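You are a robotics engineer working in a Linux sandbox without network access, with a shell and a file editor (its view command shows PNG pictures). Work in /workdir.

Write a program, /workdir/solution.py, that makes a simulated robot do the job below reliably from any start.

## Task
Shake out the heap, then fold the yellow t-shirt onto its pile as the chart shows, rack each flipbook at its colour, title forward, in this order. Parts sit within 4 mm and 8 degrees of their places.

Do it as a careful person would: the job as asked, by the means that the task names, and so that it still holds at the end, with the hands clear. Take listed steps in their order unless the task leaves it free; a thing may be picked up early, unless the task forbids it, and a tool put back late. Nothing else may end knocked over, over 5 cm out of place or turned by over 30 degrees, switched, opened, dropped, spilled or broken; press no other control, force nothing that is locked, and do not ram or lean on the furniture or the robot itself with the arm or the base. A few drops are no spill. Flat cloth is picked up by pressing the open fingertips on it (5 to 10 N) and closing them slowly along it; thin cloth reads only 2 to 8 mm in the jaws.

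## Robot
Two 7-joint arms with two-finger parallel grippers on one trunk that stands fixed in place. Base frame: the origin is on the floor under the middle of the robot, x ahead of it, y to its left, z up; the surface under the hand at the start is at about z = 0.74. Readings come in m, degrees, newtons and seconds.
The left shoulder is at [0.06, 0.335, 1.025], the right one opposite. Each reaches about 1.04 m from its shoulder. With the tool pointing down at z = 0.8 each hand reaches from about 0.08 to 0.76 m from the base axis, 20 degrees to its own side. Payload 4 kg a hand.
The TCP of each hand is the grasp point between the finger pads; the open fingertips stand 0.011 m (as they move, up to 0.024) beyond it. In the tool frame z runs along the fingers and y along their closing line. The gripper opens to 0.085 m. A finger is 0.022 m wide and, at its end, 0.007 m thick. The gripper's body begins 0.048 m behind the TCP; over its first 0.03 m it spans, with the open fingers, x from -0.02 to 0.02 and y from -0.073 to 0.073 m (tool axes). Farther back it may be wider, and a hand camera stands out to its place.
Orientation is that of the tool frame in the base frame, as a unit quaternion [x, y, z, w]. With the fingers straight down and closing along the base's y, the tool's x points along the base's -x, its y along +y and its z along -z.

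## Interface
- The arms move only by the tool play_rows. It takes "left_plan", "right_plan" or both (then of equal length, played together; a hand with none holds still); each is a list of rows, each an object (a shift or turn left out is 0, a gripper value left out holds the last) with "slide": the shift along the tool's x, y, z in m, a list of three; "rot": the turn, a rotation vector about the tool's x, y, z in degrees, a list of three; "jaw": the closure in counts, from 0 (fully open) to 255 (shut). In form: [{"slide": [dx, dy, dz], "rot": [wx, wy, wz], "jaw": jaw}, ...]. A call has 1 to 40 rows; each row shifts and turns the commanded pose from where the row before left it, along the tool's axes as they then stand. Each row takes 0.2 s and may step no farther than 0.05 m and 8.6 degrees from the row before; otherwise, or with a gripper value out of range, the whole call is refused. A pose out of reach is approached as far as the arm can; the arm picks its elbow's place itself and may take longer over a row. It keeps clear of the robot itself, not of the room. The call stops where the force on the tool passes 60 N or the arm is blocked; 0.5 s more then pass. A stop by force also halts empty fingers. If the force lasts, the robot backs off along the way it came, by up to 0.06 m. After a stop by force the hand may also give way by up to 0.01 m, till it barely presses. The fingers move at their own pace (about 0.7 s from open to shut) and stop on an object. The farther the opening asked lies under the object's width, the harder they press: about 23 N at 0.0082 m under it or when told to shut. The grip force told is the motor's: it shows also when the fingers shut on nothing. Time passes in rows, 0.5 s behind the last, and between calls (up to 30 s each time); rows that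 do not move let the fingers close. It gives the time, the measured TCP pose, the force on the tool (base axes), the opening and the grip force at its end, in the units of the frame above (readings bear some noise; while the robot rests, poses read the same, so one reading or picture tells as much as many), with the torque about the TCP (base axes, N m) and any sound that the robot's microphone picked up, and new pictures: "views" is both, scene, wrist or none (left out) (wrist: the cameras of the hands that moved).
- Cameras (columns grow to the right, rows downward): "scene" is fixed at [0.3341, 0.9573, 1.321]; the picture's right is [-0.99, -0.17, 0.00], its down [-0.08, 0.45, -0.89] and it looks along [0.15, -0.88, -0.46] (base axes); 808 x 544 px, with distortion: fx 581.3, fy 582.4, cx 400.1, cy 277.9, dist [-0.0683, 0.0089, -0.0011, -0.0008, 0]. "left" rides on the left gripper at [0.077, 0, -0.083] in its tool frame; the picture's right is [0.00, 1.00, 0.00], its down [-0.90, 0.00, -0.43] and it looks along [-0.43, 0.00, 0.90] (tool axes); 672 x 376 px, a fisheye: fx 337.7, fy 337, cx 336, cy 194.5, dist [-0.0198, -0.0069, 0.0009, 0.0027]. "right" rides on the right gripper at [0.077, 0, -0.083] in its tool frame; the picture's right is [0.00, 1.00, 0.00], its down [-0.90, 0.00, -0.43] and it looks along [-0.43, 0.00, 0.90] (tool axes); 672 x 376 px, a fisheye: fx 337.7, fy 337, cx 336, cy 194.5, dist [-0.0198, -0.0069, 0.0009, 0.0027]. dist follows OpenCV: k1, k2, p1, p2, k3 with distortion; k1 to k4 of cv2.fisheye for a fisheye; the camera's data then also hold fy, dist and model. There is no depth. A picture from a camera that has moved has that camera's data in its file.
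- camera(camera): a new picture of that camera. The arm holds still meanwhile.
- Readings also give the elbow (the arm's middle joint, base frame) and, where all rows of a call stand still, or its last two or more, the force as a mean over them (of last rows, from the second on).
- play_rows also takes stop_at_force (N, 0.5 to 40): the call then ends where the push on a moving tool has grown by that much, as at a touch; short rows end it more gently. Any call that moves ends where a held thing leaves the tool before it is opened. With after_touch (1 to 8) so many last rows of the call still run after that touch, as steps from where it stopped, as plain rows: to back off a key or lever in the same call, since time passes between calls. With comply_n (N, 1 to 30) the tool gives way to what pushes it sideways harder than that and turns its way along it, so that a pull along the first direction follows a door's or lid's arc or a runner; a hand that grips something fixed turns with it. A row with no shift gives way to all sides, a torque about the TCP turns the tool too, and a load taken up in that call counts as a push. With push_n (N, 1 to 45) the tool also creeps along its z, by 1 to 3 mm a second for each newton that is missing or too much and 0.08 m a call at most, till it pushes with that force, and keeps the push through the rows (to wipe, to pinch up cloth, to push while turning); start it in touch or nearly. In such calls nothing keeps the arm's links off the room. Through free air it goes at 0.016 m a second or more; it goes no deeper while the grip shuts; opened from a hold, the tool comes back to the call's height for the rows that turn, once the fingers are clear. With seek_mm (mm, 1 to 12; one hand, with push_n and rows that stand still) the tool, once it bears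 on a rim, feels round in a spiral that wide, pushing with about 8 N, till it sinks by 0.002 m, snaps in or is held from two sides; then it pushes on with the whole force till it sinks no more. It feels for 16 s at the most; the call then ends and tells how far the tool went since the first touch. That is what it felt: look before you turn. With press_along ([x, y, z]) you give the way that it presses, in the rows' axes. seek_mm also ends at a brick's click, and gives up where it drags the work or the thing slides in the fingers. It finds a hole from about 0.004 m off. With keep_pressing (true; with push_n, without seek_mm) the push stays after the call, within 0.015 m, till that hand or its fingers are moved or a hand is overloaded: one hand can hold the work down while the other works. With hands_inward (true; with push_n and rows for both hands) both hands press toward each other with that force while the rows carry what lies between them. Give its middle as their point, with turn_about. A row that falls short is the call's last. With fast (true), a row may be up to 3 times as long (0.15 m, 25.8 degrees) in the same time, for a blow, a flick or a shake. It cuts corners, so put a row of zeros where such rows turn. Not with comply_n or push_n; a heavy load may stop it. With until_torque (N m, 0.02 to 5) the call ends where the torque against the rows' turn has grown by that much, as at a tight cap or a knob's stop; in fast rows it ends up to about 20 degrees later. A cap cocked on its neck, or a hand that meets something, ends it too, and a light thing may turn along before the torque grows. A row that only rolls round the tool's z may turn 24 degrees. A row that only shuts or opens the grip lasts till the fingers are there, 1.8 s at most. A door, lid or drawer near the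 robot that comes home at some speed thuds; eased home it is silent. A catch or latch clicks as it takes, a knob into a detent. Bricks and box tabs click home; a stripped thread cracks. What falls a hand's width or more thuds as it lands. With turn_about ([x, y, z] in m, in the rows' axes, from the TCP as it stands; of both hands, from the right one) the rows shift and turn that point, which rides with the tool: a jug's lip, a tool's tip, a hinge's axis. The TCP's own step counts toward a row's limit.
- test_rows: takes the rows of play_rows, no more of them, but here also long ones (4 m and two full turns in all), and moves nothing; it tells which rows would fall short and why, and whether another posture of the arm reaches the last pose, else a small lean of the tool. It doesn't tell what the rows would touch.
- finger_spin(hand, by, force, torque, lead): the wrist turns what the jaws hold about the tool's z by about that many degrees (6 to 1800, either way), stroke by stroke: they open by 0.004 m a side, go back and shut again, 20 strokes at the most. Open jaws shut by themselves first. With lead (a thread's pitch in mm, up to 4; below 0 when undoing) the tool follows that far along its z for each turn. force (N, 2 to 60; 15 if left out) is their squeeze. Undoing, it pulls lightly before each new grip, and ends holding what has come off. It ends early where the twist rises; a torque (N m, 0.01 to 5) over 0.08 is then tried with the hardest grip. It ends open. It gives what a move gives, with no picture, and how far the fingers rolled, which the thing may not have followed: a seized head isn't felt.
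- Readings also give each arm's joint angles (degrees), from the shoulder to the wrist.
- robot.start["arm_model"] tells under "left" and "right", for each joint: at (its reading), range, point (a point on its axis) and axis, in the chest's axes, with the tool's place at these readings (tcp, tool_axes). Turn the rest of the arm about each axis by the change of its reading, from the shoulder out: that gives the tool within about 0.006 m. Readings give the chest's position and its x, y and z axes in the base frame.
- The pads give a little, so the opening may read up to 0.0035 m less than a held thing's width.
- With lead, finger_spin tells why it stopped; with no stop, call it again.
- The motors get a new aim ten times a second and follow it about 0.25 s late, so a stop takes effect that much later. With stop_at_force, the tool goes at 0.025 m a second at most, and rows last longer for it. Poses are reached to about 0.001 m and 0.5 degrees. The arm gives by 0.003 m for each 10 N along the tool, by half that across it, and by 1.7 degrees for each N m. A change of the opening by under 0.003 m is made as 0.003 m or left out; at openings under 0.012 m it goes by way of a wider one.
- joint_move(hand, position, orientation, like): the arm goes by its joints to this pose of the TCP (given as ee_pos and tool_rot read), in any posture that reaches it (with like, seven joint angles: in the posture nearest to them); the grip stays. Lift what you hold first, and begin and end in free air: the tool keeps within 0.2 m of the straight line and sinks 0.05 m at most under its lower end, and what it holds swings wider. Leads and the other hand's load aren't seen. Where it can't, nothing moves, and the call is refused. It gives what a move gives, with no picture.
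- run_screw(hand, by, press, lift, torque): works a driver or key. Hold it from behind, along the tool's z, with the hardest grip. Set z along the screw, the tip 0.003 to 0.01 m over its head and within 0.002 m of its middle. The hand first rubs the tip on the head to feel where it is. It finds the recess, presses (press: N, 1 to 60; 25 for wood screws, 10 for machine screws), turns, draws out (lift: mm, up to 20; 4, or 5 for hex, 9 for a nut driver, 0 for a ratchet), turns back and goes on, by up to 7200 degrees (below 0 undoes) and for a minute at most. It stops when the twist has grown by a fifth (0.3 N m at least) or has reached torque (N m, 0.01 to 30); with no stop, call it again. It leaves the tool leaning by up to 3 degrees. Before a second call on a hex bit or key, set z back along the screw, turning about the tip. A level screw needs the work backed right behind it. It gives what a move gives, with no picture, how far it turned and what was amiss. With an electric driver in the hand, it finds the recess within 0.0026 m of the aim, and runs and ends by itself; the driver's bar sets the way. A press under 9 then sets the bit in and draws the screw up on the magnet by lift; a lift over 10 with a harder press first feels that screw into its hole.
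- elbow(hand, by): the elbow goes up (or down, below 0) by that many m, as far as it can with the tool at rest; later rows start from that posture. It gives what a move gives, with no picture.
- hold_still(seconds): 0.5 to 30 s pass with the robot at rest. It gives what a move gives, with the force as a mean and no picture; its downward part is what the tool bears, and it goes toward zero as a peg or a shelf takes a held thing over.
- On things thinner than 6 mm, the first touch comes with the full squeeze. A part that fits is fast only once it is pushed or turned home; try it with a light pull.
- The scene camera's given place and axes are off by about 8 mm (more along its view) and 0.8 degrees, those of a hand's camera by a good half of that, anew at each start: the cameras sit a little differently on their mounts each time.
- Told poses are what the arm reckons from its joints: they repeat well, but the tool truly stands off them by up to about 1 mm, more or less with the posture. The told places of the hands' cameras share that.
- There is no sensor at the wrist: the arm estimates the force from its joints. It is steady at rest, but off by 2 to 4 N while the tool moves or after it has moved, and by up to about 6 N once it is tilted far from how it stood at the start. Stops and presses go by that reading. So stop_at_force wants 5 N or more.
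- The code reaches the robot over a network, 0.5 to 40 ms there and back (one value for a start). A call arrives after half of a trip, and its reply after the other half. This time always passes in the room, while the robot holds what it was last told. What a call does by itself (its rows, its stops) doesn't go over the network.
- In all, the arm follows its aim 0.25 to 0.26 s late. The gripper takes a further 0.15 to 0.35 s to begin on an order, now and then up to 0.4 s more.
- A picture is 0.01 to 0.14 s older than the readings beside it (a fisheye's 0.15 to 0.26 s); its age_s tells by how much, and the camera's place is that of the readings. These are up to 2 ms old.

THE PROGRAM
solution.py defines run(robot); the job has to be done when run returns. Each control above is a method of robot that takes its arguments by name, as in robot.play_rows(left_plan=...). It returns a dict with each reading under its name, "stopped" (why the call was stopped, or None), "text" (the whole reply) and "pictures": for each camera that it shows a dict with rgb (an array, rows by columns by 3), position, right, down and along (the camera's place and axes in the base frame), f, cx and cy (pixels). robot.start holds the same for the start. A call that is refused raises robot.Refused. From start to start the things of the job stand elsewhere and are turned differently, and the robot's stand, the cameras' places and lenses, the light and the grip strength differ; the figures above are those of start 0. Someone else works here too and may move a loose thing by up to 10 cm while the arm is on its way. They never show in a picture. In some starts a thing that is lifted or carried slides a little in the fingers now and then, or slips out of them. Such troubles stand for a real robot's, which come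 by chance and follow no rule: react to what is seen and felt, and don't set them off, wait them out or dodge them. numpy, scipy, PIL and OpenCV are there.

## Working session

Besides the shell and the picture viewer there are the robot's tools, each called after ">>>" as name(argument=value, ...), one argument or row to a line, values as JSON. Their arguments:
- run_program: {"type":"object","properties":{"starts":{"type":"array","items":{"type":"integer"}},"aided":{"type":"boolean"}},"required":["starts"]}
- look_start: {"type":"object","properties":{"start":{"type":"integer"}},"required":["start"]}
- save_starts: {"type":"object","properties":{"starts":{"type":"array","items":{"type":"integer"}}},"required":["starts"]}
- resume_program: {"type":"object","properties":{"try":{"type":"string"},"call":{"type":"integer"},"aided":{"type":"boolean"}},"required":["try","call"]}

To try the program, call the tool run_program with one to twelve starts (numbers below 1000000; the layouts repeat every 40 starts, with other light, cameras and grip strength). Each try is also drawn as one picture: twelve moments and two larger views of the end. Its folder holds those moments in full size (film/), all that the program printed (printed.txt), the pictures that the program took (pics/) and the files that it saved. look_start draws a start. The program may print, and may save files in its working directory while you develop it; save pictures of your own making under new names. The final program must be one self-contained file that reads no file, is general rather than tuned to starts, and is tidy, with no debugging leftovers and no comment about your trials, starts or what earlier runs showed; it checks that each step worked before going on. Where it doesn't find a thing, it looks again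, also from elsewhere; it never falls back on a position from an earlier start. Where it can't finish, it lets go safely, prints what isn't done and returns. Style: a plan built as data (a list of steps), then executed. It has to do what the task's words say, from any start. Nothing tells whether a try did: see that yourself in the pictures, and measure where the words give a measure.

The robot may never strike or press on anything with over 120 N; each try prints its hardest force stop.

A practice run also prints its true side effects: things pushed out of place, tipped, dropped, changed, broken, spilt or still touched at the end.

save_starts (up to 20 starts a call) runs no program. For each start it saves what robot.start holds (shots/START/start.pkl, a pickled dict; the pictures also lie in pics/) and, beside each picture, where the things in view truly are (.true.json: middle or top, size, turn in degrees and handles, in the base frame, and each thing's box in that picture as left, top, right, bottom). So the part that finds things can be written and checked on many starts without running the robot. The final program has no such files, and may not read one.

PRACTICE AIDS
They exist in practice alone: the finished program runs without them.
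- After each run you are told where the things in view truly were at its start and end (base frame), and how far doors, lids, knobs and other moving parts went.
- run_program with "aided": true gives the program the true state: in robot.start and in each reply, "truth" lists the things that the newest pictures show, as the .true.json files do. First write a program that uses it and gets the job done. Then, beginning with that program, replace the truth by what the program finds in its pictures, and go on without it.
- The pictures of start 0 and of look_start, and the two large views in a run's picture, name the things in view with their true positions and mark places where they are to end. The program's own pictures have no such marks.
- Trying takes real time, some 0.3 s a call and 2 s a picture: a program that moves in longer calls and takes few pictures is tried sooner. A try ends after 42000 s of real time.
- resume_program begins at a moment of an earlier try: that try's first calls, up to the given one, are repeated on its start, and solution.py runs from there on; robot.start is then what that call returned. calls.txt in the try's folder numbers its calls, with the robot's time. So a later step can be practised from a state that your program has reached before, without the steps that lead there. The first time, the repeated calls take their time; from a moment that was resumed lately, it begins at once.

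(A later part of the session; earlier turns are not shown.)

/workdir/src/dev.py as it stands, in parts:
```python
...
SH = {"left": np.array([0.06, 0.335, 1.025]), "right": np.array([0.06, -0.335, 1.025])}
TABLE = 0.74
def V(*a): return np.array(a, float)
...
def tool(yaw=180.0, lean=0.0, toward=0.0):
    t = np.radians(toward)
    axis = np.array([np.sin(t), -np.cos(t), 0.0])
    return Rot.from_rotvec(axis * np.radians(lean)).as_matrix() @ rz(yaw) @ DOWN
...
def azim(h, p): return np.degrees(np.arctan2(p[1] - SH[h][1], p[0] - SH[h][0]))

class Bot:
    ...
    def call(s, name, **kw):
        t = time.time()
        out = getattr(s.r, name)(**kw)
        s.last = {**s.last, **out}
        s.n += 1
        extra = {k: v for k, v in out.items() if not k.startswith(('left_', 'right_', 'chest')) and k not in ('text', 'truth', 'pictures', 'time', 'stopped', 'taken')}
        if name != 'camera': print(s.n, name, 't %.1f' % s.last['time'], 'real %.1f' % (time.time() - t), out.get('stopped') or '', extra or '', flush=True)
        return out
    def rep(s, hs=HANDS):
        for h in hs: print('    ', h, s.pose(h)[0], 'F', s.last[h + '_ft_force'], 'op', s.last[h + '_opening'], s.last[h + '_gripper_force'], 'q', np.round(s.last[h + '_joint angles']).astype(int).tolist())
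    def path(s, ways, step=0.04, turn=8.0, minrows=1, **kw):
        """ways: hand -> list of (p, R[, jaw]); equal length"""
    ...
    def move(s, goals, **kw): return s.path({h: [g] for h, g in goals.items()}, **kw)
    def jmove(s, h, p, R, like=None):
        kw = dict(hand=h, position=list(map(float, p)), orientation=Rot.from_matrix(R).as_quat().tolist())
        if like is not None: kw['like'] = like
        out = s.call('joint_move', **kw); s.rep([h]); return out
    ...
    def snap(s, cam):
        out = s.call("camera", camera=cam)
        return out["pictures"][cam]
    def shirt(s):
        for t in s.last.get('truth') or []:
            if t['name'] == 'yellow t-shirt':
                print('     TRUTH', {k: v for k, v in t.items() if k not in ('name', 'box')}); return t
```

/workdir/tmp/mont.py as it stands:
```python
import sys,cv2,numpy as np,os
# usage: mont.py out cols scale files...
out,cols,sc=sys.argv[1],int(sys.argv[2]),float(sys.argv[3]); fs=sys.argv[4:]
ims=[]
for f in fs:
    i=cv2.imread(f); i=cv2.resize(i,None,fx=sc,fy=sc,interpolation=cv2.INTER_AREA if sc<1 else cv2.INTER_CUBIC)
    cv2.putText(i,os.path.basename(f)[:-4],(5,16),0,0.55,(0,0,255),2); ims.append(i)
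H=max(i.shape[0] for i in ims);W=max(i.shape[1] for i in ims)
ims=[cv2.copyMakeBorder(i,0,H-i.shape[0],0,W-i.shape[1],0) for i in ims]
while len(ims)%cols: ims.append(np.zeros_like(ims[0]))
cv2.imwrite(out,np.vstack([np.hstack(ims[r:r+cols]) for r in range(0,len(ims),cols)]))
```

```bash
cd /workdir; grep wall runs/00[6-9]*/printed.txt runs/01*/printed.txt; cut -c1-170 runs/006*/printed.txt; grep SHORT runs/0*/printed.txt
```

```text
runs/006_start1/printed.txt:wall 1798707276.9177084
runs/006_start1/printed.txt:wall 1798707341.7160714
runs/006_start18/printed.txt:wall 1798707276.2167583
runs/006_start18/printed.txt:wall 1798707349.1894286
runs/006_start37/printed.txt:wall 1798707276.8133972
runs/006_start37/printed.txt:wall 1798707359.8212776
runs/006_start4/printed.txt:wall 1798707276.2966647
runs/006_start4/printed.txt:wall 1798707347.5921435
runs/006_start7/printed.txt:wall 1798707276.6773658
runs/006_start7/printed.txt:wall 1798707347.7244587
runs/006_start8/printed.txt:wall 1798707276.23776
runs/006_start8/printed.txt:wall 1798707347.216335
wall 1798707276.9177084
1 joint_move t 7.5 real 20.6  
     left [0.5953 0.3553 1.1007] F [1.9, 0.4, 0.9] op 0.0852 0.1 q [8, 13, 16, 87, -7, 56, 9]
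2 joint_move t 15.1 real 20.7  
     right [ 0.6946 -0.2449  1.1497] F [-0.5, -0.1, -0.6] op 0.0852 0.1 q [22, 29, 26, 56, -12, 73, -1]
5 play_rows t 17.2 real 5.9  {"left joints allow a turn about the tool's z of": [220.0, -220.0], "right joints allow a turn about the tool's z of": [200.0, -190.0]}
     left [0.6551 0.3543 0.9295] F [2.7, -0.5, 0.1] op 0.0852 0.1 q [6, 32, 14, 90, -14, 39, 14]
     right [ 0.8738 -0.3276  0.9714] F [0.6, 0.2, 1.0] op 0.0852 0.1 q [7, 52, 19, 51, -21, 45, 10]
8 play_rows t 19.5 real 7.0  {"left joints allow a turn about the tool's z of": [230.0, -240.0], "right joints allow a turn about the tool's z of": [230.0, -230.0]}
     left [0.5061 0.3549 0.9508] F [3.9, 0.3, -0.1] op 0.0852 0.1 q [8, 13, 15, 116, -10, 32, 14]
     right [ 0.5748 -0.3446  0.9977] F [1.1, -0.9, -0.7] op 0.0852 0.0 q [15, 15, 22, 105, -13, 36, 14]
wall 1798707341.7160714
wall 1798707276.2167583
1 joint_move t 9.1 real 21.7  
     left [0.4952 0.0053 1.0998] F [-0.2, 0.8, 1.4] op 0.0851 0.1 q [73, 20, 40, 81, 2, 63, -39]
2 joint_move t 18.1 real 27.0  
     right [ 0.595  -0.5946  1.1504] F [0.1, -1.8, 1.2] op 0.0851 0.0 q [-47, 26, -25, 62, 0, 72, 27]
5 play_rows t 20.4 real 7.0  {"left joints allow a turn about the tool's z of": [250.0, -180.0], "right joints allow a turn about the tool's z of": [230.0, -170.0]}
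     left [0.5547 0.0051 0.9296] F [-0.8, 0.8, 1.8] op 0.0851 0.0 q [59, 36, 31, 86, -9, 46, -30]
     right [ 0.7512 -0.6389  0.9687] F [-0.4, -0.4, 1.4] op 0.0851 0.0 q [-42, 48, -25, 62, 2, 42, 29]
8 play_rows t 22.8 real 5.9  {"left joints allow a turn about the tool's z of": [280.0, -130.0], "right joints allow a turn about the tool's z of": [250.0, -180.0]}
     left [0.4044 0.0058 0.9497] F [1.7, 1.1, 1.7] op 0.0851 0.0 q [82, 23, 39, 106, 0, 42, -47]
     right [ 0.4732 -0.695   1.0007] F [-1.0, -1.9, 2.1] op 0.0851 0.2 q [-74, 28, -33, 89, -4, 49, 49]
wall 1798707349.1894286
wall 1798707276.8133972
1 joint_move t 10.7 real 28.3  
     left [0.3951 0.7048 1.1002] F [0.3, 0.7, 0.3] op 0.0853 0.1 q [-84, 19, -32, 82, -11, 68, 58]
2 joint_move t 20.2 real 32.7  
     right [0.4946 0.1049 1.1501] F [0.4, -0.4, -1.6] op 0.0853 0.0 q [71, 33, 37, 51, -3, 82, -42]
5 play_rows t 22.9 real 6.5  {"left joints allow a turn about the tool's z of": [180.0, -260.0], "right joints allow a turn about the tool's z of": [160.0, -240.0]}
     left [0.4553 0.706  0.9298] F [-0.1, 1.5, -0.1] op 0.0853 0.1 q [-69, 32, -26, 92, -2, 44, 50]
     right [0.685  0.0732 0.9708] F [1.7, -3.1, -1.9] op 0.0853 0.0 q [58, 48, 35, 62, -5, 46, -37]
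8 play_rows t 25.2 real 5.2  {"left joints allow a turn about the tool's z of": [170.0, -270.0], "right joints allow a turn about the tool's z of": [150.0, -250.0]}
     left [0.3045 0.7045 0.9502] F [0.0, 2.4, 0.4] op 0.0853 0.0 q [-94, 23, -32, 104, -8, 47, 70]
     right [0.3748 0.0037 0.9998] F [1.1, 1.4, 0.1] op 0.0853 0.1 q [96, 17, 46, 106, 10, 47, -59]
wall 1798707359.8212776
wall 1798707276.2966647
1 joint_move t 9.5 real 25.2  
     left [0.4451 0.2047 1.1004] F [-0.1, 1.8, -0.4] op 0.0851 0.1 q [-3, -3, -28, 104, 11, 56, -29]
2 joint_move t 16.7 real 23.6  
     right [ 0.5453 -0.3951  1.1505] F [-0.3, 0.5, 0.1] op 0.0851 0.0 q [-15, 7, -5, 86, -4, 64, 11]
5 play_rows t 18.7 real 5.0  {"left joints allow a turn about the tool's z of": [260.0, -220.0], "right joints allow a turn about the tool's z of": [240.0, -210.0]}
     left [0.5045 0.2047 0.9296] F [-0.6, -0.3, 1.0] op 0.0851 0.0 q [5, 18, -18, 113, 24, 32, -40]
     right [ 0.7132 -0.4784  0.9708] F [-0.7, 0.7, 1.4] op 0.0851 0.1 q [-21, 33, -5, 88, -16, 27, 30]
8 play_rows t 21.1 real 6.5  {"left joints allow a turn about the tool's z of": [220.0, -120.0], "right joints allow a turn about the tool's z of": [220.0, -120.0]}
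     left [0.3549 0.2047 0.9503] F [-0.1, -0.1, 0.5] op 0.0851 0.1 q [10, -1, -23, 132, 19, 34, -48]
     right [ 0.4241 -0.4946  0.9999] F [-0.8, 0.6, -0.5] op 0.0851 0.0 q [-41, 2, -6, 119, -21, 39, 49]
wall 1798707347.5921435
wall 1798707276.6773658
1 joint_move t 9.1 real 21.6  
     left [0.4454 0.2548 1.1004] F [0.2, -1.6, 1.0] op 0.0851 0.0 q [2, -6, -12, 107, 6, 55, -17]
2 joint_move t 16.9 real 27.9  
     right [ 0.5447 -0.3454  1.1497] F [0.7, -0.3, 1.0] op 0.0851 0.1 q [-8, 6, -6, 87, 0, 63, 2]
5 play_rows t 18.7 real 4.1  {"left joints allow a turn about the tool's z of": [250.0, -230.0], "right joints allow a turn about the tool's z of": [240.0, -220.0]}
     left [0.5053 0.2558 0.9296] F [-1.5, -0.1, 0.0] op 0.0851 0.1 q [7, 16, -6, 116, 14, 29, -24]
     right [ 0.6831 -0.4222  0.9701] F [0.7, 0.3, 2.0] op 0.0851 0.0 q [-20, 28, -11, 96, -5, 22, 15]
8 play_rows t 20.8 real 6.2  {"left joints allow a turn about the tool's z of": [210.0, -150.0], "right joints allow a turn about the tool's z of": [210.0, -130.0]}
     left [0.3542 0.2546 0.9497] F [-0.1, -2.0, 0.1] op 0.0851 0.2 q [11, -5, -10, 135, 12, 31, -30]
     right [ 0.4245 -0.4448  0.9999] F [0.5, -1.5, -0.4] op 0.0851 0.1 q [-42, -1, -15, 123, -19, 36, 40]
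wall 1798707347.7244587
wall 1798707276.23776
1 joint_move t 9.0 real 22.7  
     left [0.4449 0.2551 1.0995] F [1.4, -0.7, 0.1] op 0.085 0.0 q [6, -6, -9, 107, 7, 54, -18]
2 joint_move t 16.7 real 22.2  
     right [ 0.5449 -0.345   1.1499] F [-2.1, 1.3, 1.4] op 0.085 0.0 q [-9, 6, -8, 87, 0, 63, 2]
5 play_rows t 18.8 real 6.0  {"left joints allow a turn about the tool's z of": [250.0, -230.0], "right joints allow a turn about the tool's z of": [230.0, -210.0]}
     left [0.5049 0.2539 0.93  ] F [1.5, 1.1, -1.3] op 0.085 0.0 q [6, 16, -7, 116, 12, 29, -23]
     right [ 0.7325 -0.417   0.9697] F [-0.7, 2.4, 2.1] op 0.085 0.1 q [-16, 34, -9, 86, -1, 26, 10]
8 play_rows t 21.1 real 9.2  {"left joints allow a turn about the tool's z of": [210.0, -150.0], "right joints allow a turn about the tool's z of": [210.0, -130.0]}
     left [0.3547 0.2552 0.9511] F [0.2, 0.5, 0.0] op 0.085 0.1 q [11, -5, -10, 135, 12, 32, -30]
     right [ 0.4242 -0.4443  1.0004] F [0.0, 1.4, 1.0] op 0.085 0.1 q [-43, -1, -16, 122, -19, 37, 39]
wall 1798707347.216335
runs/005_start0/printed.txt:     SHORT right 0.07160907763684723 [ 0.58 -0.05  1.2 ]grep: runs/01*/printed.txt: No such file or directory
```

```bash
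cd /workdir
cat > src/cam.py <<'E'
import numpy as np, cv2, json
def load(path):
    d = json.load(open(path[:-4] + '.json'))
    for k in ('position', 'right', 'down', 'along', 'dist'): d[k] = np.array(d[k], float)
    d['rgb'] = cv2.imread(path)[:, :, ::-1].copy()
    return d
def project(pic, P):
    Q = (np.asarray(P, float) - pic['position']) @ np.array([pic['right'], pic['down'], pic['along']]).T
    k = pic['dist']
    if pic['model'] == 'fisheye':
        r = np.hypot(Q[..., 0], Q[..., 1]) + 1e-9
        t = np.arctan2(r, Q[..., 2]); t2 = np.minimum(t, 1.4) ** 2
        s = t * (1 + t2 * (k[0] + t2 * (k[1] + t2 * (k[2] + t2 * k[3])))) / r
        x, y = Q[..., 0] * s, Q[..., 1] * s
    else:
        z = np.maximum(Q[..., 2], 1e-3); a, b = Q[..., 0] / z, Q[..., 1] / z
        r2 = np.minimum(a * a + b * b, 1.5); s = 1 + r2 * (k[0] + r2 * (k[1] + r2 * k[4]))
        x = a * s + 2 * k[2] * a * b + k[3] * (r2 + 2 * a * a); y = b * s + k[2] * (r2 + 2 * b * b) + 2 * k[3] * a * b
    return np.stack([pic['cx'] + pic['f'] * x, pic['cy'] + pic['fy'] * y], -1)
def ortho(pic, cx, cy, hx, hy, z=0.74, res=0.001):
    """up = +x, left = +y"""
    X, Y = np.meshgrid(cx + hx - res * np.arange(int(2 * hx / res)), cy + hy - res * np.arange(int(2 * hy / res)), indexing='ij')
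    uv = project(pic, np.stack([X, Y, np.full_like(X, z)], -1)).astype(np.float32)
    return cv2.remap(pic['rgb'], uv[..., 0], uv[..., 1], cv2.INTER_CUBIC)
def grid(im, cx, cy, hx, hy, res, step=0.05):
    im = im.copy()
    for x in np.arange(np.ceil((cx - hx) / step), np.floor((cx + hx) / step) + 1) * step:
        r = int(round((cx + hx - x) / res)); cv2.putText(im, '%.2f' % x, (0, r + 4), 0, 0.4, (255, 0, 0), 1)
        for y in np.arange(np.ceil((cy - hy) / step), np.floor((cy + hy) / step) + 1) * step:
            c = int(round((cy + hy - y) / res)); cv2.drawMarker(im, (c, r), (0, 0, 255), 0, 5, 1)
    for y in np.arange(np.ceil((cy - hy) / step / 2), np.floor((cy + hy) / step / 2) + 1) * step * 2:
        c = int(round((cy + hy - y) / res)); cv2.putText(im, '%.2f' % y, (c - 16, 12), 0, 0.4, (255, 0, 0), 1)
    return im
def save(path, ims, cols):
    H = max(i.shape[0] for i in ims); W = max(i.shape[1] for i in ims)
    ims = [cv2.copyMakeBorder(i if i.ndim == 3 else cv2.cvtColor(i, cv2.COLOR_GRAY2RGB), 0, H - i.shape[0] + 2, 0, W - i.shape[1] + 2, 0) for i in ims]
    while len(ims) % cols: ims.append(np.zeros_like(ims[0]))
    cv2.imwrite(path, np.vstack([np.hstack(ims[r:r + cols]) for r in range(0, len(ims), cols)])[:, :, ::-1])
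E
ls runs/006_start1/pics | grep png | tr '\n' ' '
cat > tmp/o1.py <<'E'
import sys; sys.path.insert(0,'/workdir/src')
from cam import *
import glob,pickle
ims=[]
for s in [1,4,7,8,18,37]:
    T={t['name']:t for t in json.load(open(f'shots/{s}/pics/000_scene.true.json'))['things']}
    k=T['sales rack board']['centre']
    f=sorted(glob.glob(f'runs/006_start{s}/pics/*right.png'))[1]
    a=(k[0]+0.2,k[1]-0.4,0.45,0.6)
    ims.append(grid(ortho(load(f),*a,res=0.002),*a,0.002,0.1))
save('tmp/a.png',ims,3)
E
python3 tmp/o1.py
```

```text
000_left.png 000_right.png 000_scene.png 005_left.png 006_right.png 008_left.png 009_right.png 011_left.png 012_right.png 
```

View /workdir/tmp/a.png

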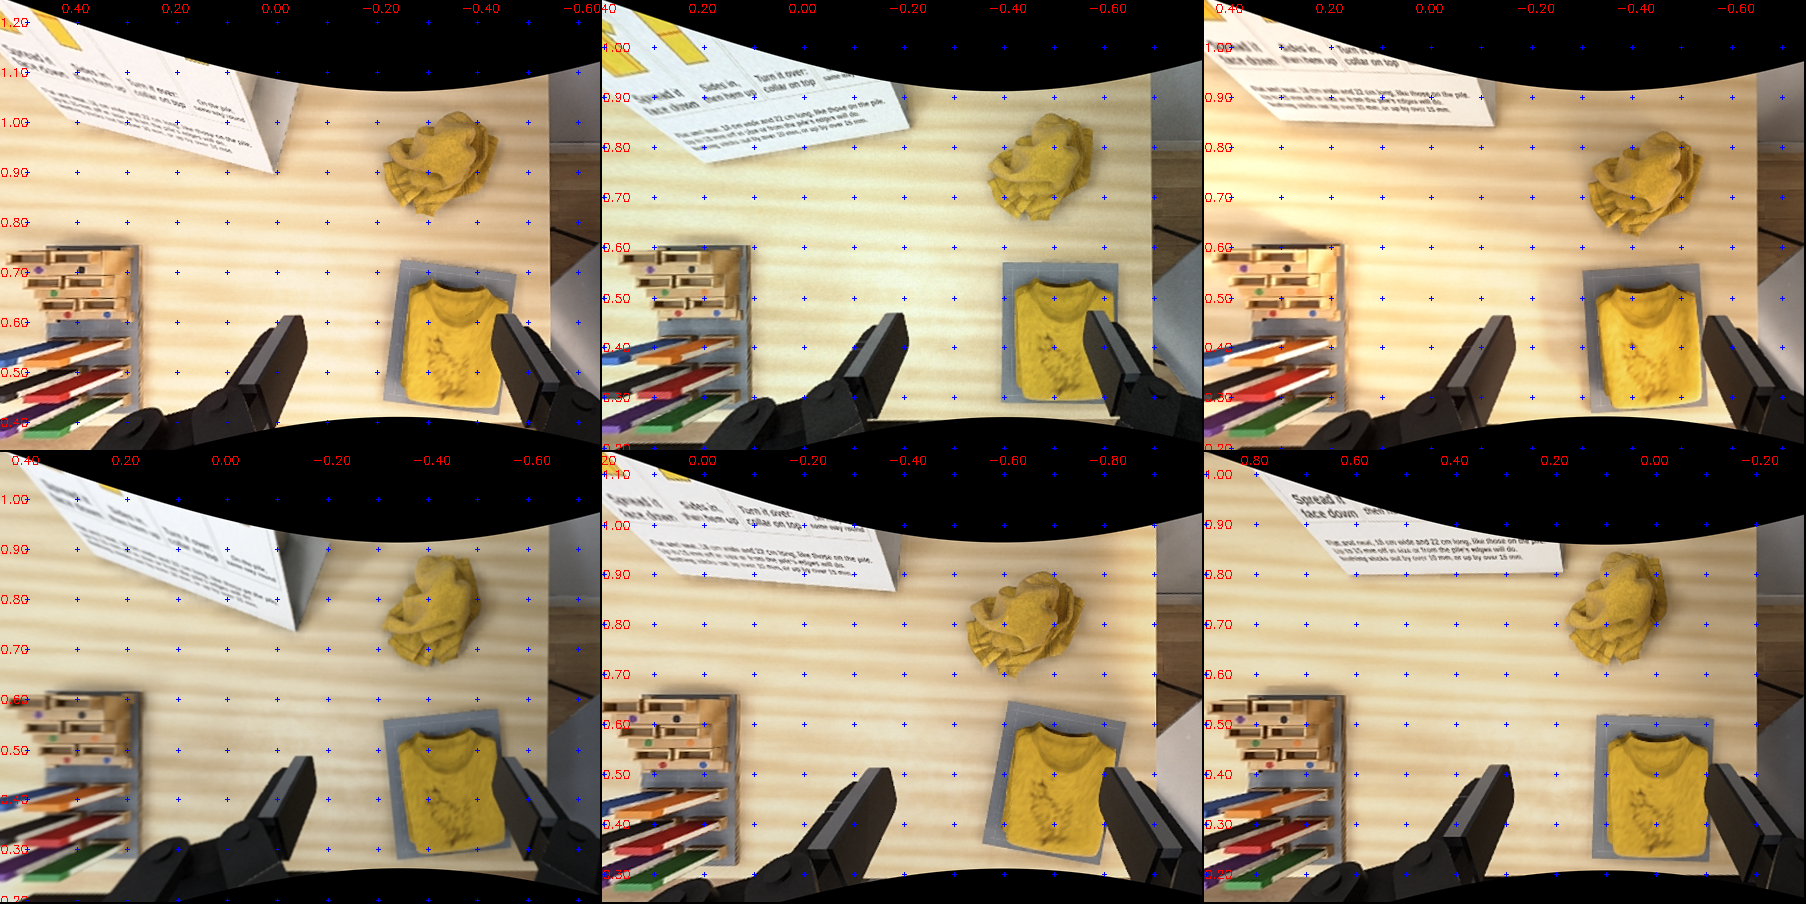

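```bash
cd /workdir; cat > tmp/o2.py <<'E'
import sys; sys.path.insert(0,'/workdir/src')
from cam import *
import glob,pickle
ims=[]
for s,n in [(4,'009'),(37,'009'),(4,'006')]:
    T={t['name']:t for t in json.load(open(f'shots/{s}/pics/000_scene.true.json'))['things']}
    h=T['yellow t-shirt']; k=h['centre']
    a=(k[0],k[1],0.15,0.15)
    im=grid(ortho(load(f'runs/006_start{s}/pics/{n}_right.png'),*a,z=0.745,res=0.0005),*a,0.0005,0.05)
    for i,p in enumerate(h['own_corners']+[h['neck']]):
        c=(int((a[1]+a[3]-p[1])/0.0005),int((a[0]+a[2]-p[0])/0.0005)); cv2.circle(im,c,5,(255,0,0),2); cv2.putText(im,str(i),c,0,0.7,(255,0,255),2)
    ims.append(im)
save('tmp/a.png',ims,3)
E
python3 tmp/o2.py
```

```text
(no output)
```

View /workdir/tmp/a.png

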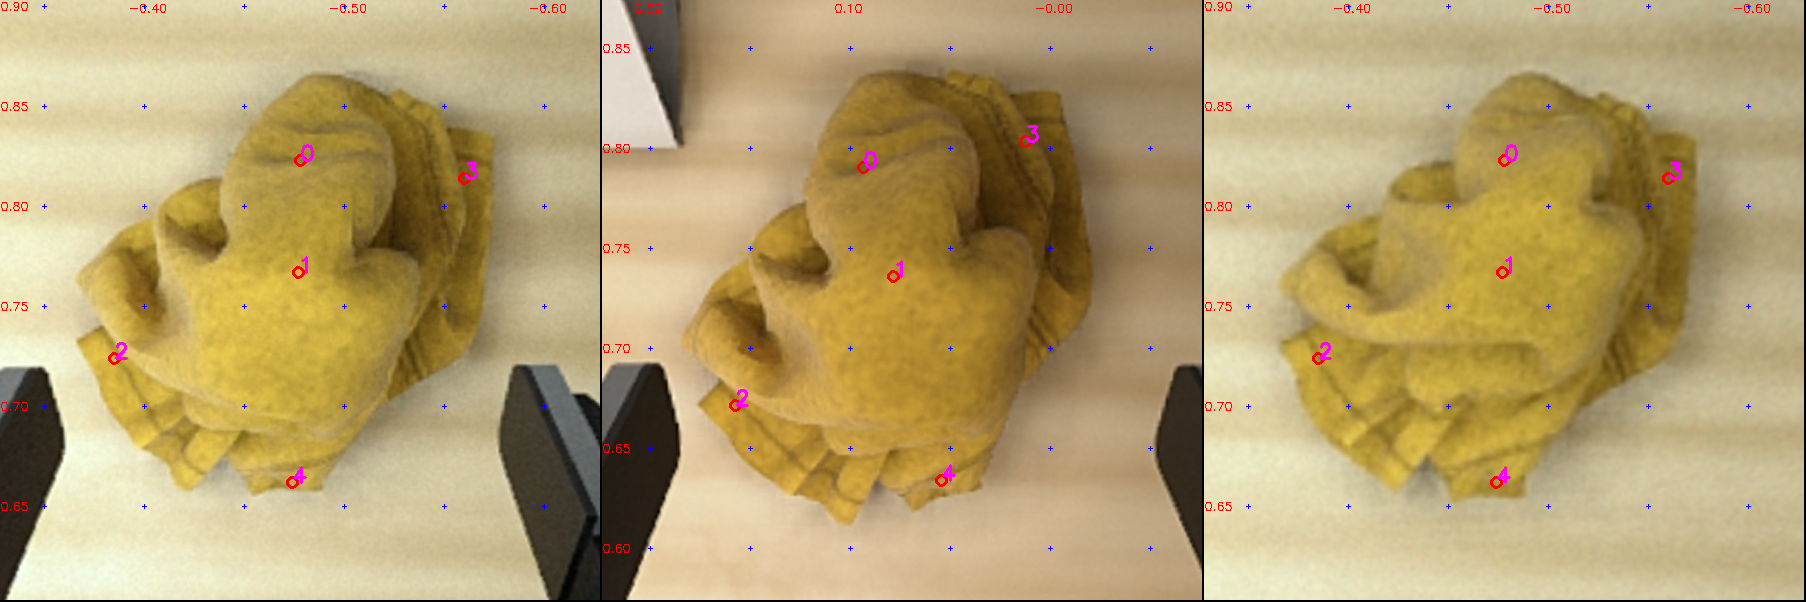

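```bash
cd /workdir; cat >> src/dev.py <<'E'

import builtins
_log = None
def print(*a, **k):
    global _log
    if _log is None: _log = open('log.txt', 'a')
    k.pop('flush', None); builtins.print(*a, **k, file=_log, flush=True)
def start_no(): return int(os.getcwd().split('start')[-1].split('_')[0])
def unit(v): v = np.array(v, float); return v / np.linalg.norm(v)
def dirn(a): return V(np.cos(np.radians(a)), np.sin(np.radians(a)), 0)
CAM_P = V(0.077, 0, -0.083)
CAM_R = np.array([[0, 1, 0], [-0.9034, 0, -0.4288], [-0.4288, 0, 0.9034]]).T
def aim(pos, target, right):
    a = unit(np.array(target) - pos); r = unit(right - a * (a @ right)); d = np.cross(a, r)
    R = np.array([r, d, a]).T @ CAM_R.T
    return pos - R @ CAM_P, R
def wrist_d(h, p, R): return np.linalg.norm(p - 0.3095 * R[:, 2] - SH[h])
def facing(az, lean): return tool(180 + az, lean, az)
def reach(h, p, az=None, least=0, dmax=0.69):
    az = azim(h, p) if az is None else az
    for l in range(least, 80):
        if wrist_d(h, p, facing(az, l)) < dmax: break
    return facing(az, l)
def like(h, p):
    a = azim(h, p); return [-a if h == 'left' else a, 20, 0, 85, 0, 75, 0]
def tip_drop(R, L): return -R[2, 2] * L + 0.011 * abs(R[2, 0])
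def pinch(b, goals, j0=130, force=7, rows=8, z=TABLE):
    """goals: hand -> (xy of finger tips, R)"""
    def tcp(xy, R, up): 
        p = V(xy[0], xy[1], 0) - R[:, 2] * 0.02; p[2] = z + tip_drop(R, 0.021) + up; return p
    b.path({h: [(tcp(xy, R, 0.06), R, j0), (tcp(xy, R, 0.004), R)] for h, (xy, R) in goals.items()})
    plans = {h + '_plan': [{'jaw': j0}] * 2 + [{'jaw': int(j)} for j in np.linspace(j0, 255, rows + 1)[1:]] for h in goals}
    kw = {}
    R = next(iter(goals.values()))[1]
    if R[2, 2] > -0.9: kw['press_along'] = (R.T @ V(0, 0, -1)).tolist()
    b.call('play_rows', push_n=force, **plans, **kw); b.rep(list(goals))
E
sed -i "s/not k.startswith(('left_', 'right_', 'chest'))/not k.startswith(('left_', 'right_', 'chest', 'left j', 'right j'))/" src/dev.py
cat > solution.py <<'E'
import sys; sys.path.insert(0,'/workdir/src')
from dev import *
from dev import print
def run(robot):
    b = Bot(robot); S = start_no()
    T = {t['name']: t for t in robot.start['truth']}
    h = T['yellow t-shirt']; c = V(*h['centre']); k = V(*T['sales rack board']['centre'])
    W = V(k[0] + 0.08, k[1] - 0.335, TABLE)
    sl, sr, neck = V(*h['own_corners'][2]), V(*h['own_corners'][3]), V(*h['neck'])
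    pl = V(W[0], W[1] + 0.25, 1.05); pr = V(W[0] + 0.05, W[1] - 0.25, 1.05)
    b.jmove('left', pl, tool(180, 25, 0), like('left', pl))
    b.jmove('right', pr, tool(180, 25, 0), like('right', pr))
    gl = sl + 0.3 * (neck - sl); gl += 0.012 * unit(gl - c)
    if S in (0, 39):
        gl = sl + 0.15 * (neck - sl); gl += 0.005 * unit(gl - c)
        gr = sr + 0.006 * unit(sr - c)
        Rl = reach('left', gl + V(0, 0, .02), least=30); Rr = reach('right', gr + V(0, 0, .02), az=50, least=30)
        b.move({'left': (gl + V(0, 0, 0.16) - 0.03 * Rl[:, 2], Rl), 'right': (gr + V(0, 0, 0.16) - 0.03 * Rr[:, 2], Rr)})
        pinch(b, {'left': (gl, Rl), 'right': (gr, Rr)}, j0=150)
        b.snap('left'); b.snap('right')
        Rl2, Rr2 = facing(-20, 45), facing(20, 45)
        b.path({'left': [(gl + V(0, 0.02, 0.15), Rl), (W + V(0.1, 0.15, 0.40), Rl2), (W + V(0.1, 0.2, 0.52), Rl2)],
                'right': [(gr + V(0, -0.02, 0.15), Rr), (W + V(0.1, -0.15, 0.40), Rr2), (W + V(0.1, -0.2, 0.52), Rr2)]})
        b.snap('left'); b.snap('right'); b.snap('scene'); b.shirt()
        for w in (0.22, 0.24, 0.26):
            b.move({'left': (W + V(0.1, w, 0.52), Rl2), 'right': (W + V(0.1, -w, 0.52), Rr2)}); b.snap('left'); b.shirt()
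            if b.last['right_ft_force'][1] - b.last['left_ft_force'][1] > 9: break
        b.snap('scene')
        return
    if S in (4, 7):
        Rr = reach('right', gl + V(0, 0, .02), az=-40 if S == 4 else 0, least=25 if S == 4 else 10)
        b.move({'right': (gl + V(0, 0, 0.16) - 0.03 * Rr[:, 2], Rr), 'left': (V(W[0] - 0.05, W[1] + 0.35, 1.1), tool(180, 25, 0))})
        pinch(b, {'right': (gl, Rr)}, j0=130 if S == 4 else 170)
        b.snap('right')
        top = W + V(0.05, -0.05, 0.68); mid = 0.38
    else:
        gl = c + V(0, 0, 0.06); Rr = reach('right', gl, least=20)
        b.path({'right': [(gl + V(0, 0, 0.14), Rr), (gl, Rr)]})
        b.call('play_rows', right_plan=[{'jaw': 255, 'slide': [0, 0, 0.001]}] * 5); b.rep(['right'])
        top = W + V(0.05, -0.05, 0.42); mid = 0.25
    Rt = facing(azim('right', top), 65)
    view = aim(V(top[0] - 0.22, top[1] + 0.33, TABLE + mid + 0.08), V(top[0], top[1], TABLE + mid), V(0, 0, -1))
    b.path({'right': [(gl + V(0, 0, 0.25), Rr), (top, Rt)]})
    b.move({'left': view})
    b.snap('left'); b.snap('scene'); b.snap('right'); b.shirt()
E
```

```text
(no output)
```

>>> run_program(
  starts=[39,0,4,7,8],
  aided=true,
)

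```text
start 39: the program ran to its end; ended at 38 s after 18 calls; force stops 0; side effects: cat shirt is still touched; picture: runs/007_start39/film.png
truly, at the start (base frame, m): yellow t-shirt middle [0.721, -0.231, 0.774], its own corners (two of the hem, then the upper outer ends) [[0.791, -0.231, 0.742], [0.735, -0.231, 0.741], [0.693, -0.137, 0.741], [0.781, -0.313, 0.745]], the middle of its top edge [0.63, -0.226, 0.742], 21% lying open; pocket flipbook middle [0.315, 0.363, 0.801], turned -90.0 degrees; pocket flipbook middle [0.37, 0.447, 0.801], turned -90.0 degrees; pocket flipbook middle [0.26, 0.363, 0.801], turned -90.0 degrees; pocket flipbook middle [0.37, 0.363, 0.801], turned -90.0 degrees; pocket flipbook middle [0.26, 0.447, 0.801], turned -90.0 degrees; pocket flipbook middle [0.315, 0.447, 0.801], turned -90.0 degrees; sales rack middle [0.483, 0.405, 0.781], turned -90.0 degrees; sales rack board middle [0.395, 0.405, 0.75], turned -90.0 degrees; folded yellow t-shirt middle [0.365, -0.252, 0.78], turned -83.0 degrees; folded yellow t-shirt middle [0.377, -0.243, 0.759], turned -86.0 degrees; shirt pile board middle [0.37, -0.247, 0.744], turned -85.0 degrees
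truly, at the end (base frame, m): yellow t-shirt middle [0.591, 0.322, 0.988], its own corners (two of the hem, then the upper outer ends) [[0.625, 0.274, 0.776], [0.64, 0.304, 0.929], [0.597, 0.327, 1.23], [0.6, 0.366, 0.786]], the middle of its top edge [0.648, 0.258, 1.013], 10% lying open; pocket flipbook middle [0.315, 0.363, 0.801], turned -90.0 degrees; pocket flipbook middle [0.37, 0.447, 0.801], turned -90.0 degrees; pocket flipbook middle [0.26, 0.363, 0.801], turned -90.0 degrees; pocket flipbook middle [0.37, 0.363, 0.801], turned -90.0 degrees; pocket flipbook middle [0.26, 0.447, 0.801], turned -90.0 degrees; pocket flipbook middle [0.315, 0.447, 0.801], turned -90.0 degrees

start 0: the program ran to its end; ended at 39 s after 18 calls; force stops 0; side effects: cat shirt is still touched; picture: runs/007_start0/film.png
truly, at the start (base frame, m): yellow t-shirt middle [0.77, -0.256, 0.774], its own corners (two of the hem, then the upper outer ends) [[0.838, -0.246, 0.742], [0.783, -0.253, 0.741], [0.729, -0.167, 0.741], [0.841, -0.328, 0.745]], the middle of its top edge [0.679, -0.264, 0.742], 21% lying open; pocket flipbook middle [0.415, 0.363, 0.801], turned -90.0 degrees; pocket flipbook middle [0.47, 0.447, 0.801], turned -90.0 degrees; pocket flipbook middle [0.36, 0.363, 0.801], turned -90.0 degrees; pocket flipbook middle [0.47, 0.363, 0.801], turned -90.0 degrees; pocket flipbook middle [0.36, 0.447, 0.801], turned -90.0 degrees; pocket flipbook middle [0.415, 0.447, 0.801], turned -90.0 degrees; sales rack board middle [0.495, 0.405, 0.75], turned -90.0 degrees; sales rack middle [0.583, 0.405, 0.781], turned -90.0 degrees; folded yellow t-shirt middle [0.511, -0.302, 0.78], turned -92.0 degrees; folded yellow t-shirt middle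 [0.521, -0.301, 0.759], turned -94.0 degrees; shirt pile board middle [0.516, -0.298, 0.744], turned -93.0 degrees
truly, at the end (base frame, m): yellow t-shirt middle [0.682, -0.16, 1.023], its own corners (two of the hem, then the upper outer ends) [[0.636, -0.094, 0.978], [0.718, -0.108, 0.814], [0.612, -0.136, 0.837], [0.697, -0.205, 1.227]], the middle of its top edge [0.677, -0.234, 1.017], 13% lying open; pocket flipbook middle [0.415, 0.363, 0.801], turned -90.0 degrees; pocket flipbook middle [0.47, 0.447, 0.801], turned -90.0 degrees; pocket flipbook middle [0.36, 0.363, 0.801], turned -90.0 degrees; pocket flipbook middle [0.47, 0.363, 0.801], turned -90.0 degrees; pocket flipbook middle [0.36, 0.447, 0.801], turned -90.0 degrees; pocket flipbook middle [0.415, 0.447, 0.801], turned -90.0 degrees

start 4: the program ran to its end; ended at 40 s after 11 calls; force stops 0; side effects: cat shirt is still touched; picture: runs/007_start4/film.png
truly, at the start (base frame, m): yellow t-shirt middle [0.753, -0.478, 0.774], its own corners (two of the hem, then the upper outer ends) [[0.823, -0.478, 0.742], [0.767, -0.477, 0.741], [0.724, -0.385, 0.741], [0.814, -0.56, 0.745]], the middle of its top edge [0.662, -0.474, 0.742], 21% lying open; pocket flipbook middle [0.365, 0.163, 0.801], turned -90.0 degrees; pocket flipbook middle [0.42, 0.247, 0.801], turned -90.0 degrees; pocket flipbook middle [0.31, 0.163, 0.801], turned -90.0 degrees; pocket flipbook middle [0.42, 0.163, 0.801], turned -90.0 degrees; pocket flipbook middle [0.31, 0.247, 0.801], turned -90.0 degrees; pocket flipbook middle [0.365, 0.247, 0.801], turned -90.0 degrees; sales rack middle [0.533, 0.205, 0.781], turned -90.0 degrees; sales rack board middle [0.445, 0.205, 0.75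], turned -90.0 degrees
truly, at the end (base frame, m): yellow t-shirt middle [0.604, -0.175, 1.172], its own corners (two of the hem, then the upper outer ends) [[0.633, -0.149, 0.964], [0.563, -0.177, 1.12], [0.591, -0.161, 1.383], [0.559, -0.195, 0.97]], the middle of its top edge [0.64, -0.121, 1.182], 10% lying open; pocket flipbook middle [0.365, 0.163, 0.801], turned -90.0 degrees; pocket flipbook middle [0.42, 0.247, 0.801], turned -90.0 degrees; pocket flipbook middle [0.31, 0.163, 0.801], turned -90.0 degrees; pocket flipbook middle [0.42, 0.163, 0.801], turned -90.0 degrees; pocket flipbook middle [0.31, 0.247, 0.801], turned -90.0 degrees; pocket flipbook middle [0.365, 0.247, 0.801], turned -90.0 degrees; sales rack middle [0.533, 0.205, 0.781], turned -90.0 degrees

start 7: the program ran to its end; ended at 34 s after 11 calls; force stops 0; side effects: cat shirt is still touched; picture: runs/007_start7/film.png
truly, at the start (base frame, m): yellow t-shirt middle [0.723, -0.424, 0.774], its own corners (two of the hem, then the upper outer ends) [[0.79, -0.439, 0.742], [0.736, -0.426, 0.741], [0.716, -0.326, 0.741], [0.763, -0.517, 0.745]], the middle of its top edge [0.635, -0.399, 0.742], 21% lying open; pocket flipbook middle [0.365, 0.213, 0.801], turned -90.0 degrees; pocket flipbook middle [0.42, 0.297, 0.801], turned -90.0 degrees; pocket flipbook middle [0.31, 0.213, 0.801], turned -90.0 degrees; pocket flipbook middle [0.42, 0.213, 0.801], turned -90.0 degrees; pocket flipbook middle [0.31, 0.297, 0.801], turned -90.0 degrees; pocket flipbook middle [0.365, 0.297, 0.801], turned -90.0 degrees; sales rack middle [0.533, 0.255, 0.781], turned -90.0 degrees; sales rack board middle [0.445, 0.255, 0.75], turned -90.0 degrees; folded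 yellow t-shirt middle [0.418, -0.429, 0.78], turned -85.0 degrees; folded yellow t-shirt middle [0.43, -0.422, 0.759], turned -88.0 degrees; shirt pile board middle [0.423, -0.424, 0.744], turned -87.0 degrees
truly, at the end (base frame, m): yellow t-shirt middle [0.604, -0.125, 1.165], its own corners (two of the hem, then the upper outer ends) [[0.558, -0.126, 0.946], [0.59, -0.174, 1.104], [0.604, -0.105, 1.411], [0.601, -0.169, 0.97]], the middle of its top edge [0.676, -0.129, 1.192], 11% lying open; pocket flipbook middle [0.365, 0.213, 0.801], turned -90.0 degrees; pocket flipbook middle [0.42, 0.297, 0.801], turned -90.0 degrees; pocket flipbook middle [0.31, 0.213, 0.801], turned -90.0 degrees; pocket flipbook middle [0.42, 0.213, 0.801], turned -90.0 degrees; pocket flipbook middle [0.31, 0.297, 0.801], turned -90.0 degrees; pocket flipbook middle [0.365, 0.297, 0.801], turned -90.0 degrees; sales rack middle [0.533, 0.255, 0.781], turned -90.0 degrees

start 8: the program ran to its end; ended at 36 s after 9 calls; force stops 0; side effects: cat shirt is still touched; picture: runs/007_start8/film.png
truly, at the start (base frame, m): yellow t-shirt middle [0.772, -0.417, 0.774], its own corners (two of the hem, then the upper outer ends) [[0.836, -0.391, 0.742], [0.784, -0.411, 0.741], [0.711, -0.34, 0.741], [0.858, -0.471, 0.745]], the middle of its top edge [0.685, -0.445, 0.742], 21% lying open; pocket flipbook middle [0.365, 0.213, 0.801], turned -90.0 degrees; pocket flipbook middle [0.42, 0.297, 0.801], turned -90.0 degrees; pocket flipbook middle [0.31, 0.213, 0.801], turned -90.0 degrees; pocket flipbook middle [0.42, 0.213, 0.801], turned -90.0 degrees; pocket flipbook middle [0.31, 0.297, 0.801], turned -90.0 degrees; pocket flipbook middle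 [0.365, 0.297, 0.801], turned -90.0 degrees; sales rack middle [0.533, 0.255, 0.781], turned -90.0 degrees; sales rack board middle [0.445, 0.255, 0.75], turned -90.0 degrees; folded yellow t-shirt middle [0.425, -0.449, 0.78], turned -83.0 degrees
truly, at the end (base frame, m): yellow t-shirt middle [0.611, -0.123, 1.046], its own corners (two of the hem, then the upper outer ends) [[0.638, -0.088, 0.981], [0.605, -0.078, 0.993], [0.583, -0.146, 0.913], [0.656, -0.089, 0.935]], the middle of its top edge [0.628, -0.153, 0.966], 12% lying open; pocket flipbook middle [0.365, 0.213, 0.801], turned -90.0 degrees; pocket flipbook middle [0.42, 0.297, 0.801], turned -90.0 degrees; pocket flipbook middle [0.31, 0.213, 0.801], turned -90.0 degrees; pocket flipbook middle [0.42, 0.213, 0.801], turned -90.0 degrees; pocket flipbook middle [0.31, 0.297, 0.801], turned -90.0 degrees; pocket flipbook middle [0.365, 0.297, 0.801], turned -90.0 degrees; sales rack middle [0.533, 0.255, 0.781], turned -90.0 degrees; sales rack board middle [0.445, 0.255, 0.75], turned -90.0 degrees
```

```bash
cd /workdir; for s in 39 4 8; do echo == $s; tail -n +5 runs/007_start$s/log.txt | cut -c1-330 | sed "s/'corners.*'top_z'/top/"; done; ls runs/007_start{39,4,8}/pics | grep png | tr '\n' ' '
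```

```text
== 39
3 play_rows t 20.2 real 9.9  
     left [ 0.6702 -0.1364  0.9263] F [1.6, 1.9, -0.3] op 0.0852 0.0 q [36, 49, -4, 61, 5, 40, -3]
     right [ 0.7745 -0.3293  0.928 ] F [1.6, 1.2, 0.0] op 0.0852 0.1 q [-11, 51, 0, 57, -30, 60, 73]
4 play_rows t 22.5 real 46.1  
     left [ 0.6737 -0.1398  0.7679] F [2.2, 1.0, -0.4] op 0.0352 0.1 q [36, 62, -3, 66, 5, 23, -3]
     right [ 0.7781 -0.3265  0.7703] F [2.8, 0.2, 4.8] op 0.0352 0.1 q [-13, 63, -5, 63, -32, 44, 82]
5 play_rows t 30.4 real 277.2  
     left [ 0.6749 -0.1423  0.7674] F [1.0, -1.3, 7.1] op 0.004 7.3 q [36, 62, -4, 66, 5, 22, -3]
     right [ 0.7781 -0.3258  0.7695] F [1.1, 1.1, 7.4] op 0.0004 0.9 q [-13, 63, -6, 63, -32, 44, 83]
8 play_rows t 35.8 real 148.8  
     left [0.5756 0.2666 1.2572] F [1.1, 0.9, -2.2] op 0.0036 7.3 q [-5, 0, -3, 84, -18, 55, 27]
     right [ 0.5775 -0.1277  1.2543] F [2.8, 1.2, 1.7] op 0.0 0.0 q [58, 3, 39, 82, -2, 51, 1]
     SHORT left 0.004445222154178521 [0.575 0.27  1.26 ]
     SHORT right 0.00663551053047165 [ 0.575 -0.13   1.26 ]
     TRUTH {'centre': [0.59, 0.26, 0.985], top: 1.248, 'own_corners': [[0.601, 0.202, 0.774], [0.632, 0.224, 0.926], [0.596, 0.263, 1.227], [0.607, 0.291, 0.783]], 'lies_open': 0.1, 'neck': [0.632, 0.18, 1.012]}
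12 play_rows t 36.6 real 18.2  
     left [0.5741 0.2898 1.2612] F [2.1, 0.6, -2.5] op 0.0036 7.0 q [-8, 0, -1, 85, -23, 56, 32]
     right [ 0.5749 -0.1499  1.2605] F [2.9, 2.1, 1.5] op 0.0 0.0 q [57, 1, 40, 83, -3, 51, 4]
     TRUTH {'centre': [0.589, 0.28, 0.989], top: 1.252, 'own_corners': [[0.637, 0.249, 0.778], [0.643, 0.279, 0.931], [0.595, 0.287, 1.231], [0.585, 0.318, 0.787]], 'lies_open': 0.1, 'neck': [0.659, 0.234, 1.013]}
14 play_rows t 37.4 real 15.7  
     left [0.5755 0.3101 1.2596] F [2.3, 0.8, -2.3] op 0.0036 7.1 q [-9, 0, 1, 84, -25, 58, 36]
     right [ 0.5753 -0.1701  1.2597] F [2.9, 2.2, 0.8] op 0.0 0.0 q [55, 0, 41, 84, -5, 51, 7]
     TRUTH {'centre': [0.591, 0.298, 0.987], top: 1.25, 'own_corners': [[0.632, 0.251, 0.776], [0.643, 0.284, 0.929], [0.596, 0.306, 1.229], [0.597, 0.336, 0.785]], 'lies_open': 0.1, 'neck': [0.65, 0.239, 1.013]}
16 play_rows t 38.1 real 14.8  
     left [0.5757 0.3302 1.2602] F [2.2, 0.3, -2.1] op 0.0036 6.7 q [-11, 1, 3, 83, -27, 60, 40]
     right [ 0.5752 -0.1903  1.2604] F [2.9, 1.9, 2.3] op 0.0 0.0 q [54, -1, 42, 84, -7, 52, 11]
     TRUTH {'centre': [0.591, 0.321, 0.988], top: 1.251, 'own_corners': [[0.626, 0.271, 0.776], [0.64, 0.302, 0.929], [0.596, 0.326, 1.23], [0.599, 0.361, 0.786]], 'lies_open': 0.11, 'neck': [0.645, 0.256, 1.013]}
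== 4
3 play_rows t 18.7 real 7.4  
     right [ 0.6875 -0.3949  0.9245] F [-0.9, 0.9, 0.5] op 0.0851 0.0 q [25, 42, 41, 83, -16, 43, -27]
     left [0.4751 0.2192 1.1   ] F [-2.2, 0.6, 0.1] op 0.0851 0.0 q [50, -1, 28, 103, 12, 55, -26]
4 play_rows t 21.0 real 45.3  
     right [ 0.6935 -0.3967  0.7675] F [-0.9, 0.1, 0.3] op 0.0413 0.2 q [20, 55, 32, 89, -22, 23, -25]
5 play_rows t 29.9 real 286.5  
     right [ 0.6973 -0.3985  0.7676] F [-0.8, 0.4, 7.4] op 0.0051 4.4 q [20, 55, 32, 88, -22, 23, -25]
7 play_rows t 34.4 real 125.3  
     right [ 0.5751 -0.1805  1.4159] F [0.2, -0.5, -0.4] op 0.0048 3.4 q [59, -8, 34, 77, 13, 45, -8]
     SHORT right 0.0041315856520227024 [ 0.575 -0.18   1.42 ]
8 play_rows t 39.9 real 106.4  
     left [0.442  0.0814 1.1793] F [0.4, 3.8, 0.0] op 0.0851 0.1 q [37, 20, 59, 117, 93, -104, 36]
     TRUTH {'centre': [0.604, -0.175, 1.172], top: 1.417, 'own_corners': [[0.633, -0.149, 0.964], [0.563, -0.177, 1.12], [0.591, -0.161, 1.383], [0.559, -0.195, 0.97]], 'lies_open': 0.1, 'neck': [0.64, -0.121, 1.182]}
== 8
3 play_rows t 20.3 real 24.3  
     right [ 0.7717 -0.416   0.8339] F [-1.3, 0.4, 2.4] op 0.085 0.1 q [-15, 54, -16, 66, 20, 42, -11]
4 play_rows t 22.4 real 67.1  
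     right [ 0.7741 -0.4163  0.8292] F [-1.1, 1.1, 2.6] op 0.032 1.7 q [-15, 55, -16, 65, 20, 42, -11]
5 play_rows t 27.0 real 135.2  
     right [ 0.5752 -0.1303  1.159 ] F [-2.6, 2.6, -0.4] op 0.0055 3.0 q [-32, 2, -53, 118, -2, -4, 3]
6 play_rows t 35.6 real 239.9  
     left [0.4419 0.1312 1.0485] F [4.4, -1.2, -0.5] op 0.085 0.1 q [-63, 74, -88, 121, 170, -25, -4]
     TRUTH {'centre': [0.611, -0.123, 1.046], top: 1.181, 'own_corners': [[0.638, -0.088, 0.981], [0.605, -0.078, 0.993], [0.583, -0.146, 0.913], [0.656, -0.089, 0.935]], 'lies_open': 0.12, 'neck': [0.628, -0.153, 0.9
000_left.png 000_right.png 000_scene.png 010_left.png 011_right.png 014_left.png 015_right.png 016_scene.png 018_left.png 020_left.png 022_left.png 023_scene.png 000_left.png 000_right.png 000_scene.png 009_right.png 013_left.png 014_scene.png 015_right.png 000_left.png 000_right.png 000_scene.png 011_left.png 012_scene.png 013_right.png 
```

```bash
cd /workdir; python3 tmp/mont.py tmp/a.png 3 0.8 runs/007_start39/pics/{010_left,011_right,015_right}.png runs/007_start{4/pics/009_right,4/pics/013_left,7/pics/013_left,8/pics/011_left,0/pics/010_left,0/pics/011_right}.png; tail -n +8 runs/007_start7/log.txt | cut -c1-120 | head -6; tail -n +8 runs/007_start0/log.txt | cut -c1-120 | head -9
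```

```text
4 play_rows t 21.2 real 33.3  
     right [ 0.6839 -0.3376  0.7667] F [-0.5, -1.2, 1.8] op 0.0284 0.7 q [-10, 54, -16, 78, 21, 40, -14]
5 play_rows t 25.1 real 143.4  
     right [ 0.6868 -0.339   0.7674] F [0.0, -1.2, 7.3] op 0.0026 26.0 q [-10, 54, -17, 78, 21, 40, -14]
7 play_rows t 29.5 real 117.9  
     right [ 0.5766 -0.1288  1.4158] F [1.1, 0.3, 1.1] op 0.0026 26.2 q [-16, -3, -33, 73, -7, 45, 6]
4 play_rows t 23.9 real 69.7  
     left [ 0.7112 -0.1716  0.7672] F [0.0, -0.9, 1.7] op 0.0352 0.3 q [29, 70, -24, 50, 35, 35, -18]
     right [ 0.8381 -0.3409  0.7695] F [-2.1, 0.6, 2.5] op 0.0356 0.6 q [-20, 74, -29, 43, -2, 50, 67]
5 play_rows t 31.6 real 293.1  
     left [ 0.7112 -0.1739  0.7679] F [0.5, -1.8, 6.8] op 0.0048 3.7 q [29, 70, -24, 50, 35, 34, -18]
     right [ 0.8384 -0.339   0.7698] F [-2.9, 2.1, 7.1] op 0.0032 3.0 q [-20, 74, -29, 42, -2, 51, 67]
8 play_rows t 36.4 real 139.2  
     left [0.6778 0.2672 1.257 ] F [0.1, -1.8, -0.2] op 0.0044 2.4 q [-32, 20, -48, 66, 8, 56, 10]
     right [ 0.6747 -0.129   1.2541] F [-2.4, 1.7, -0.8] op 0.0012 22.6 q [13, 16, -6, 65, 0, 53, 2]
```

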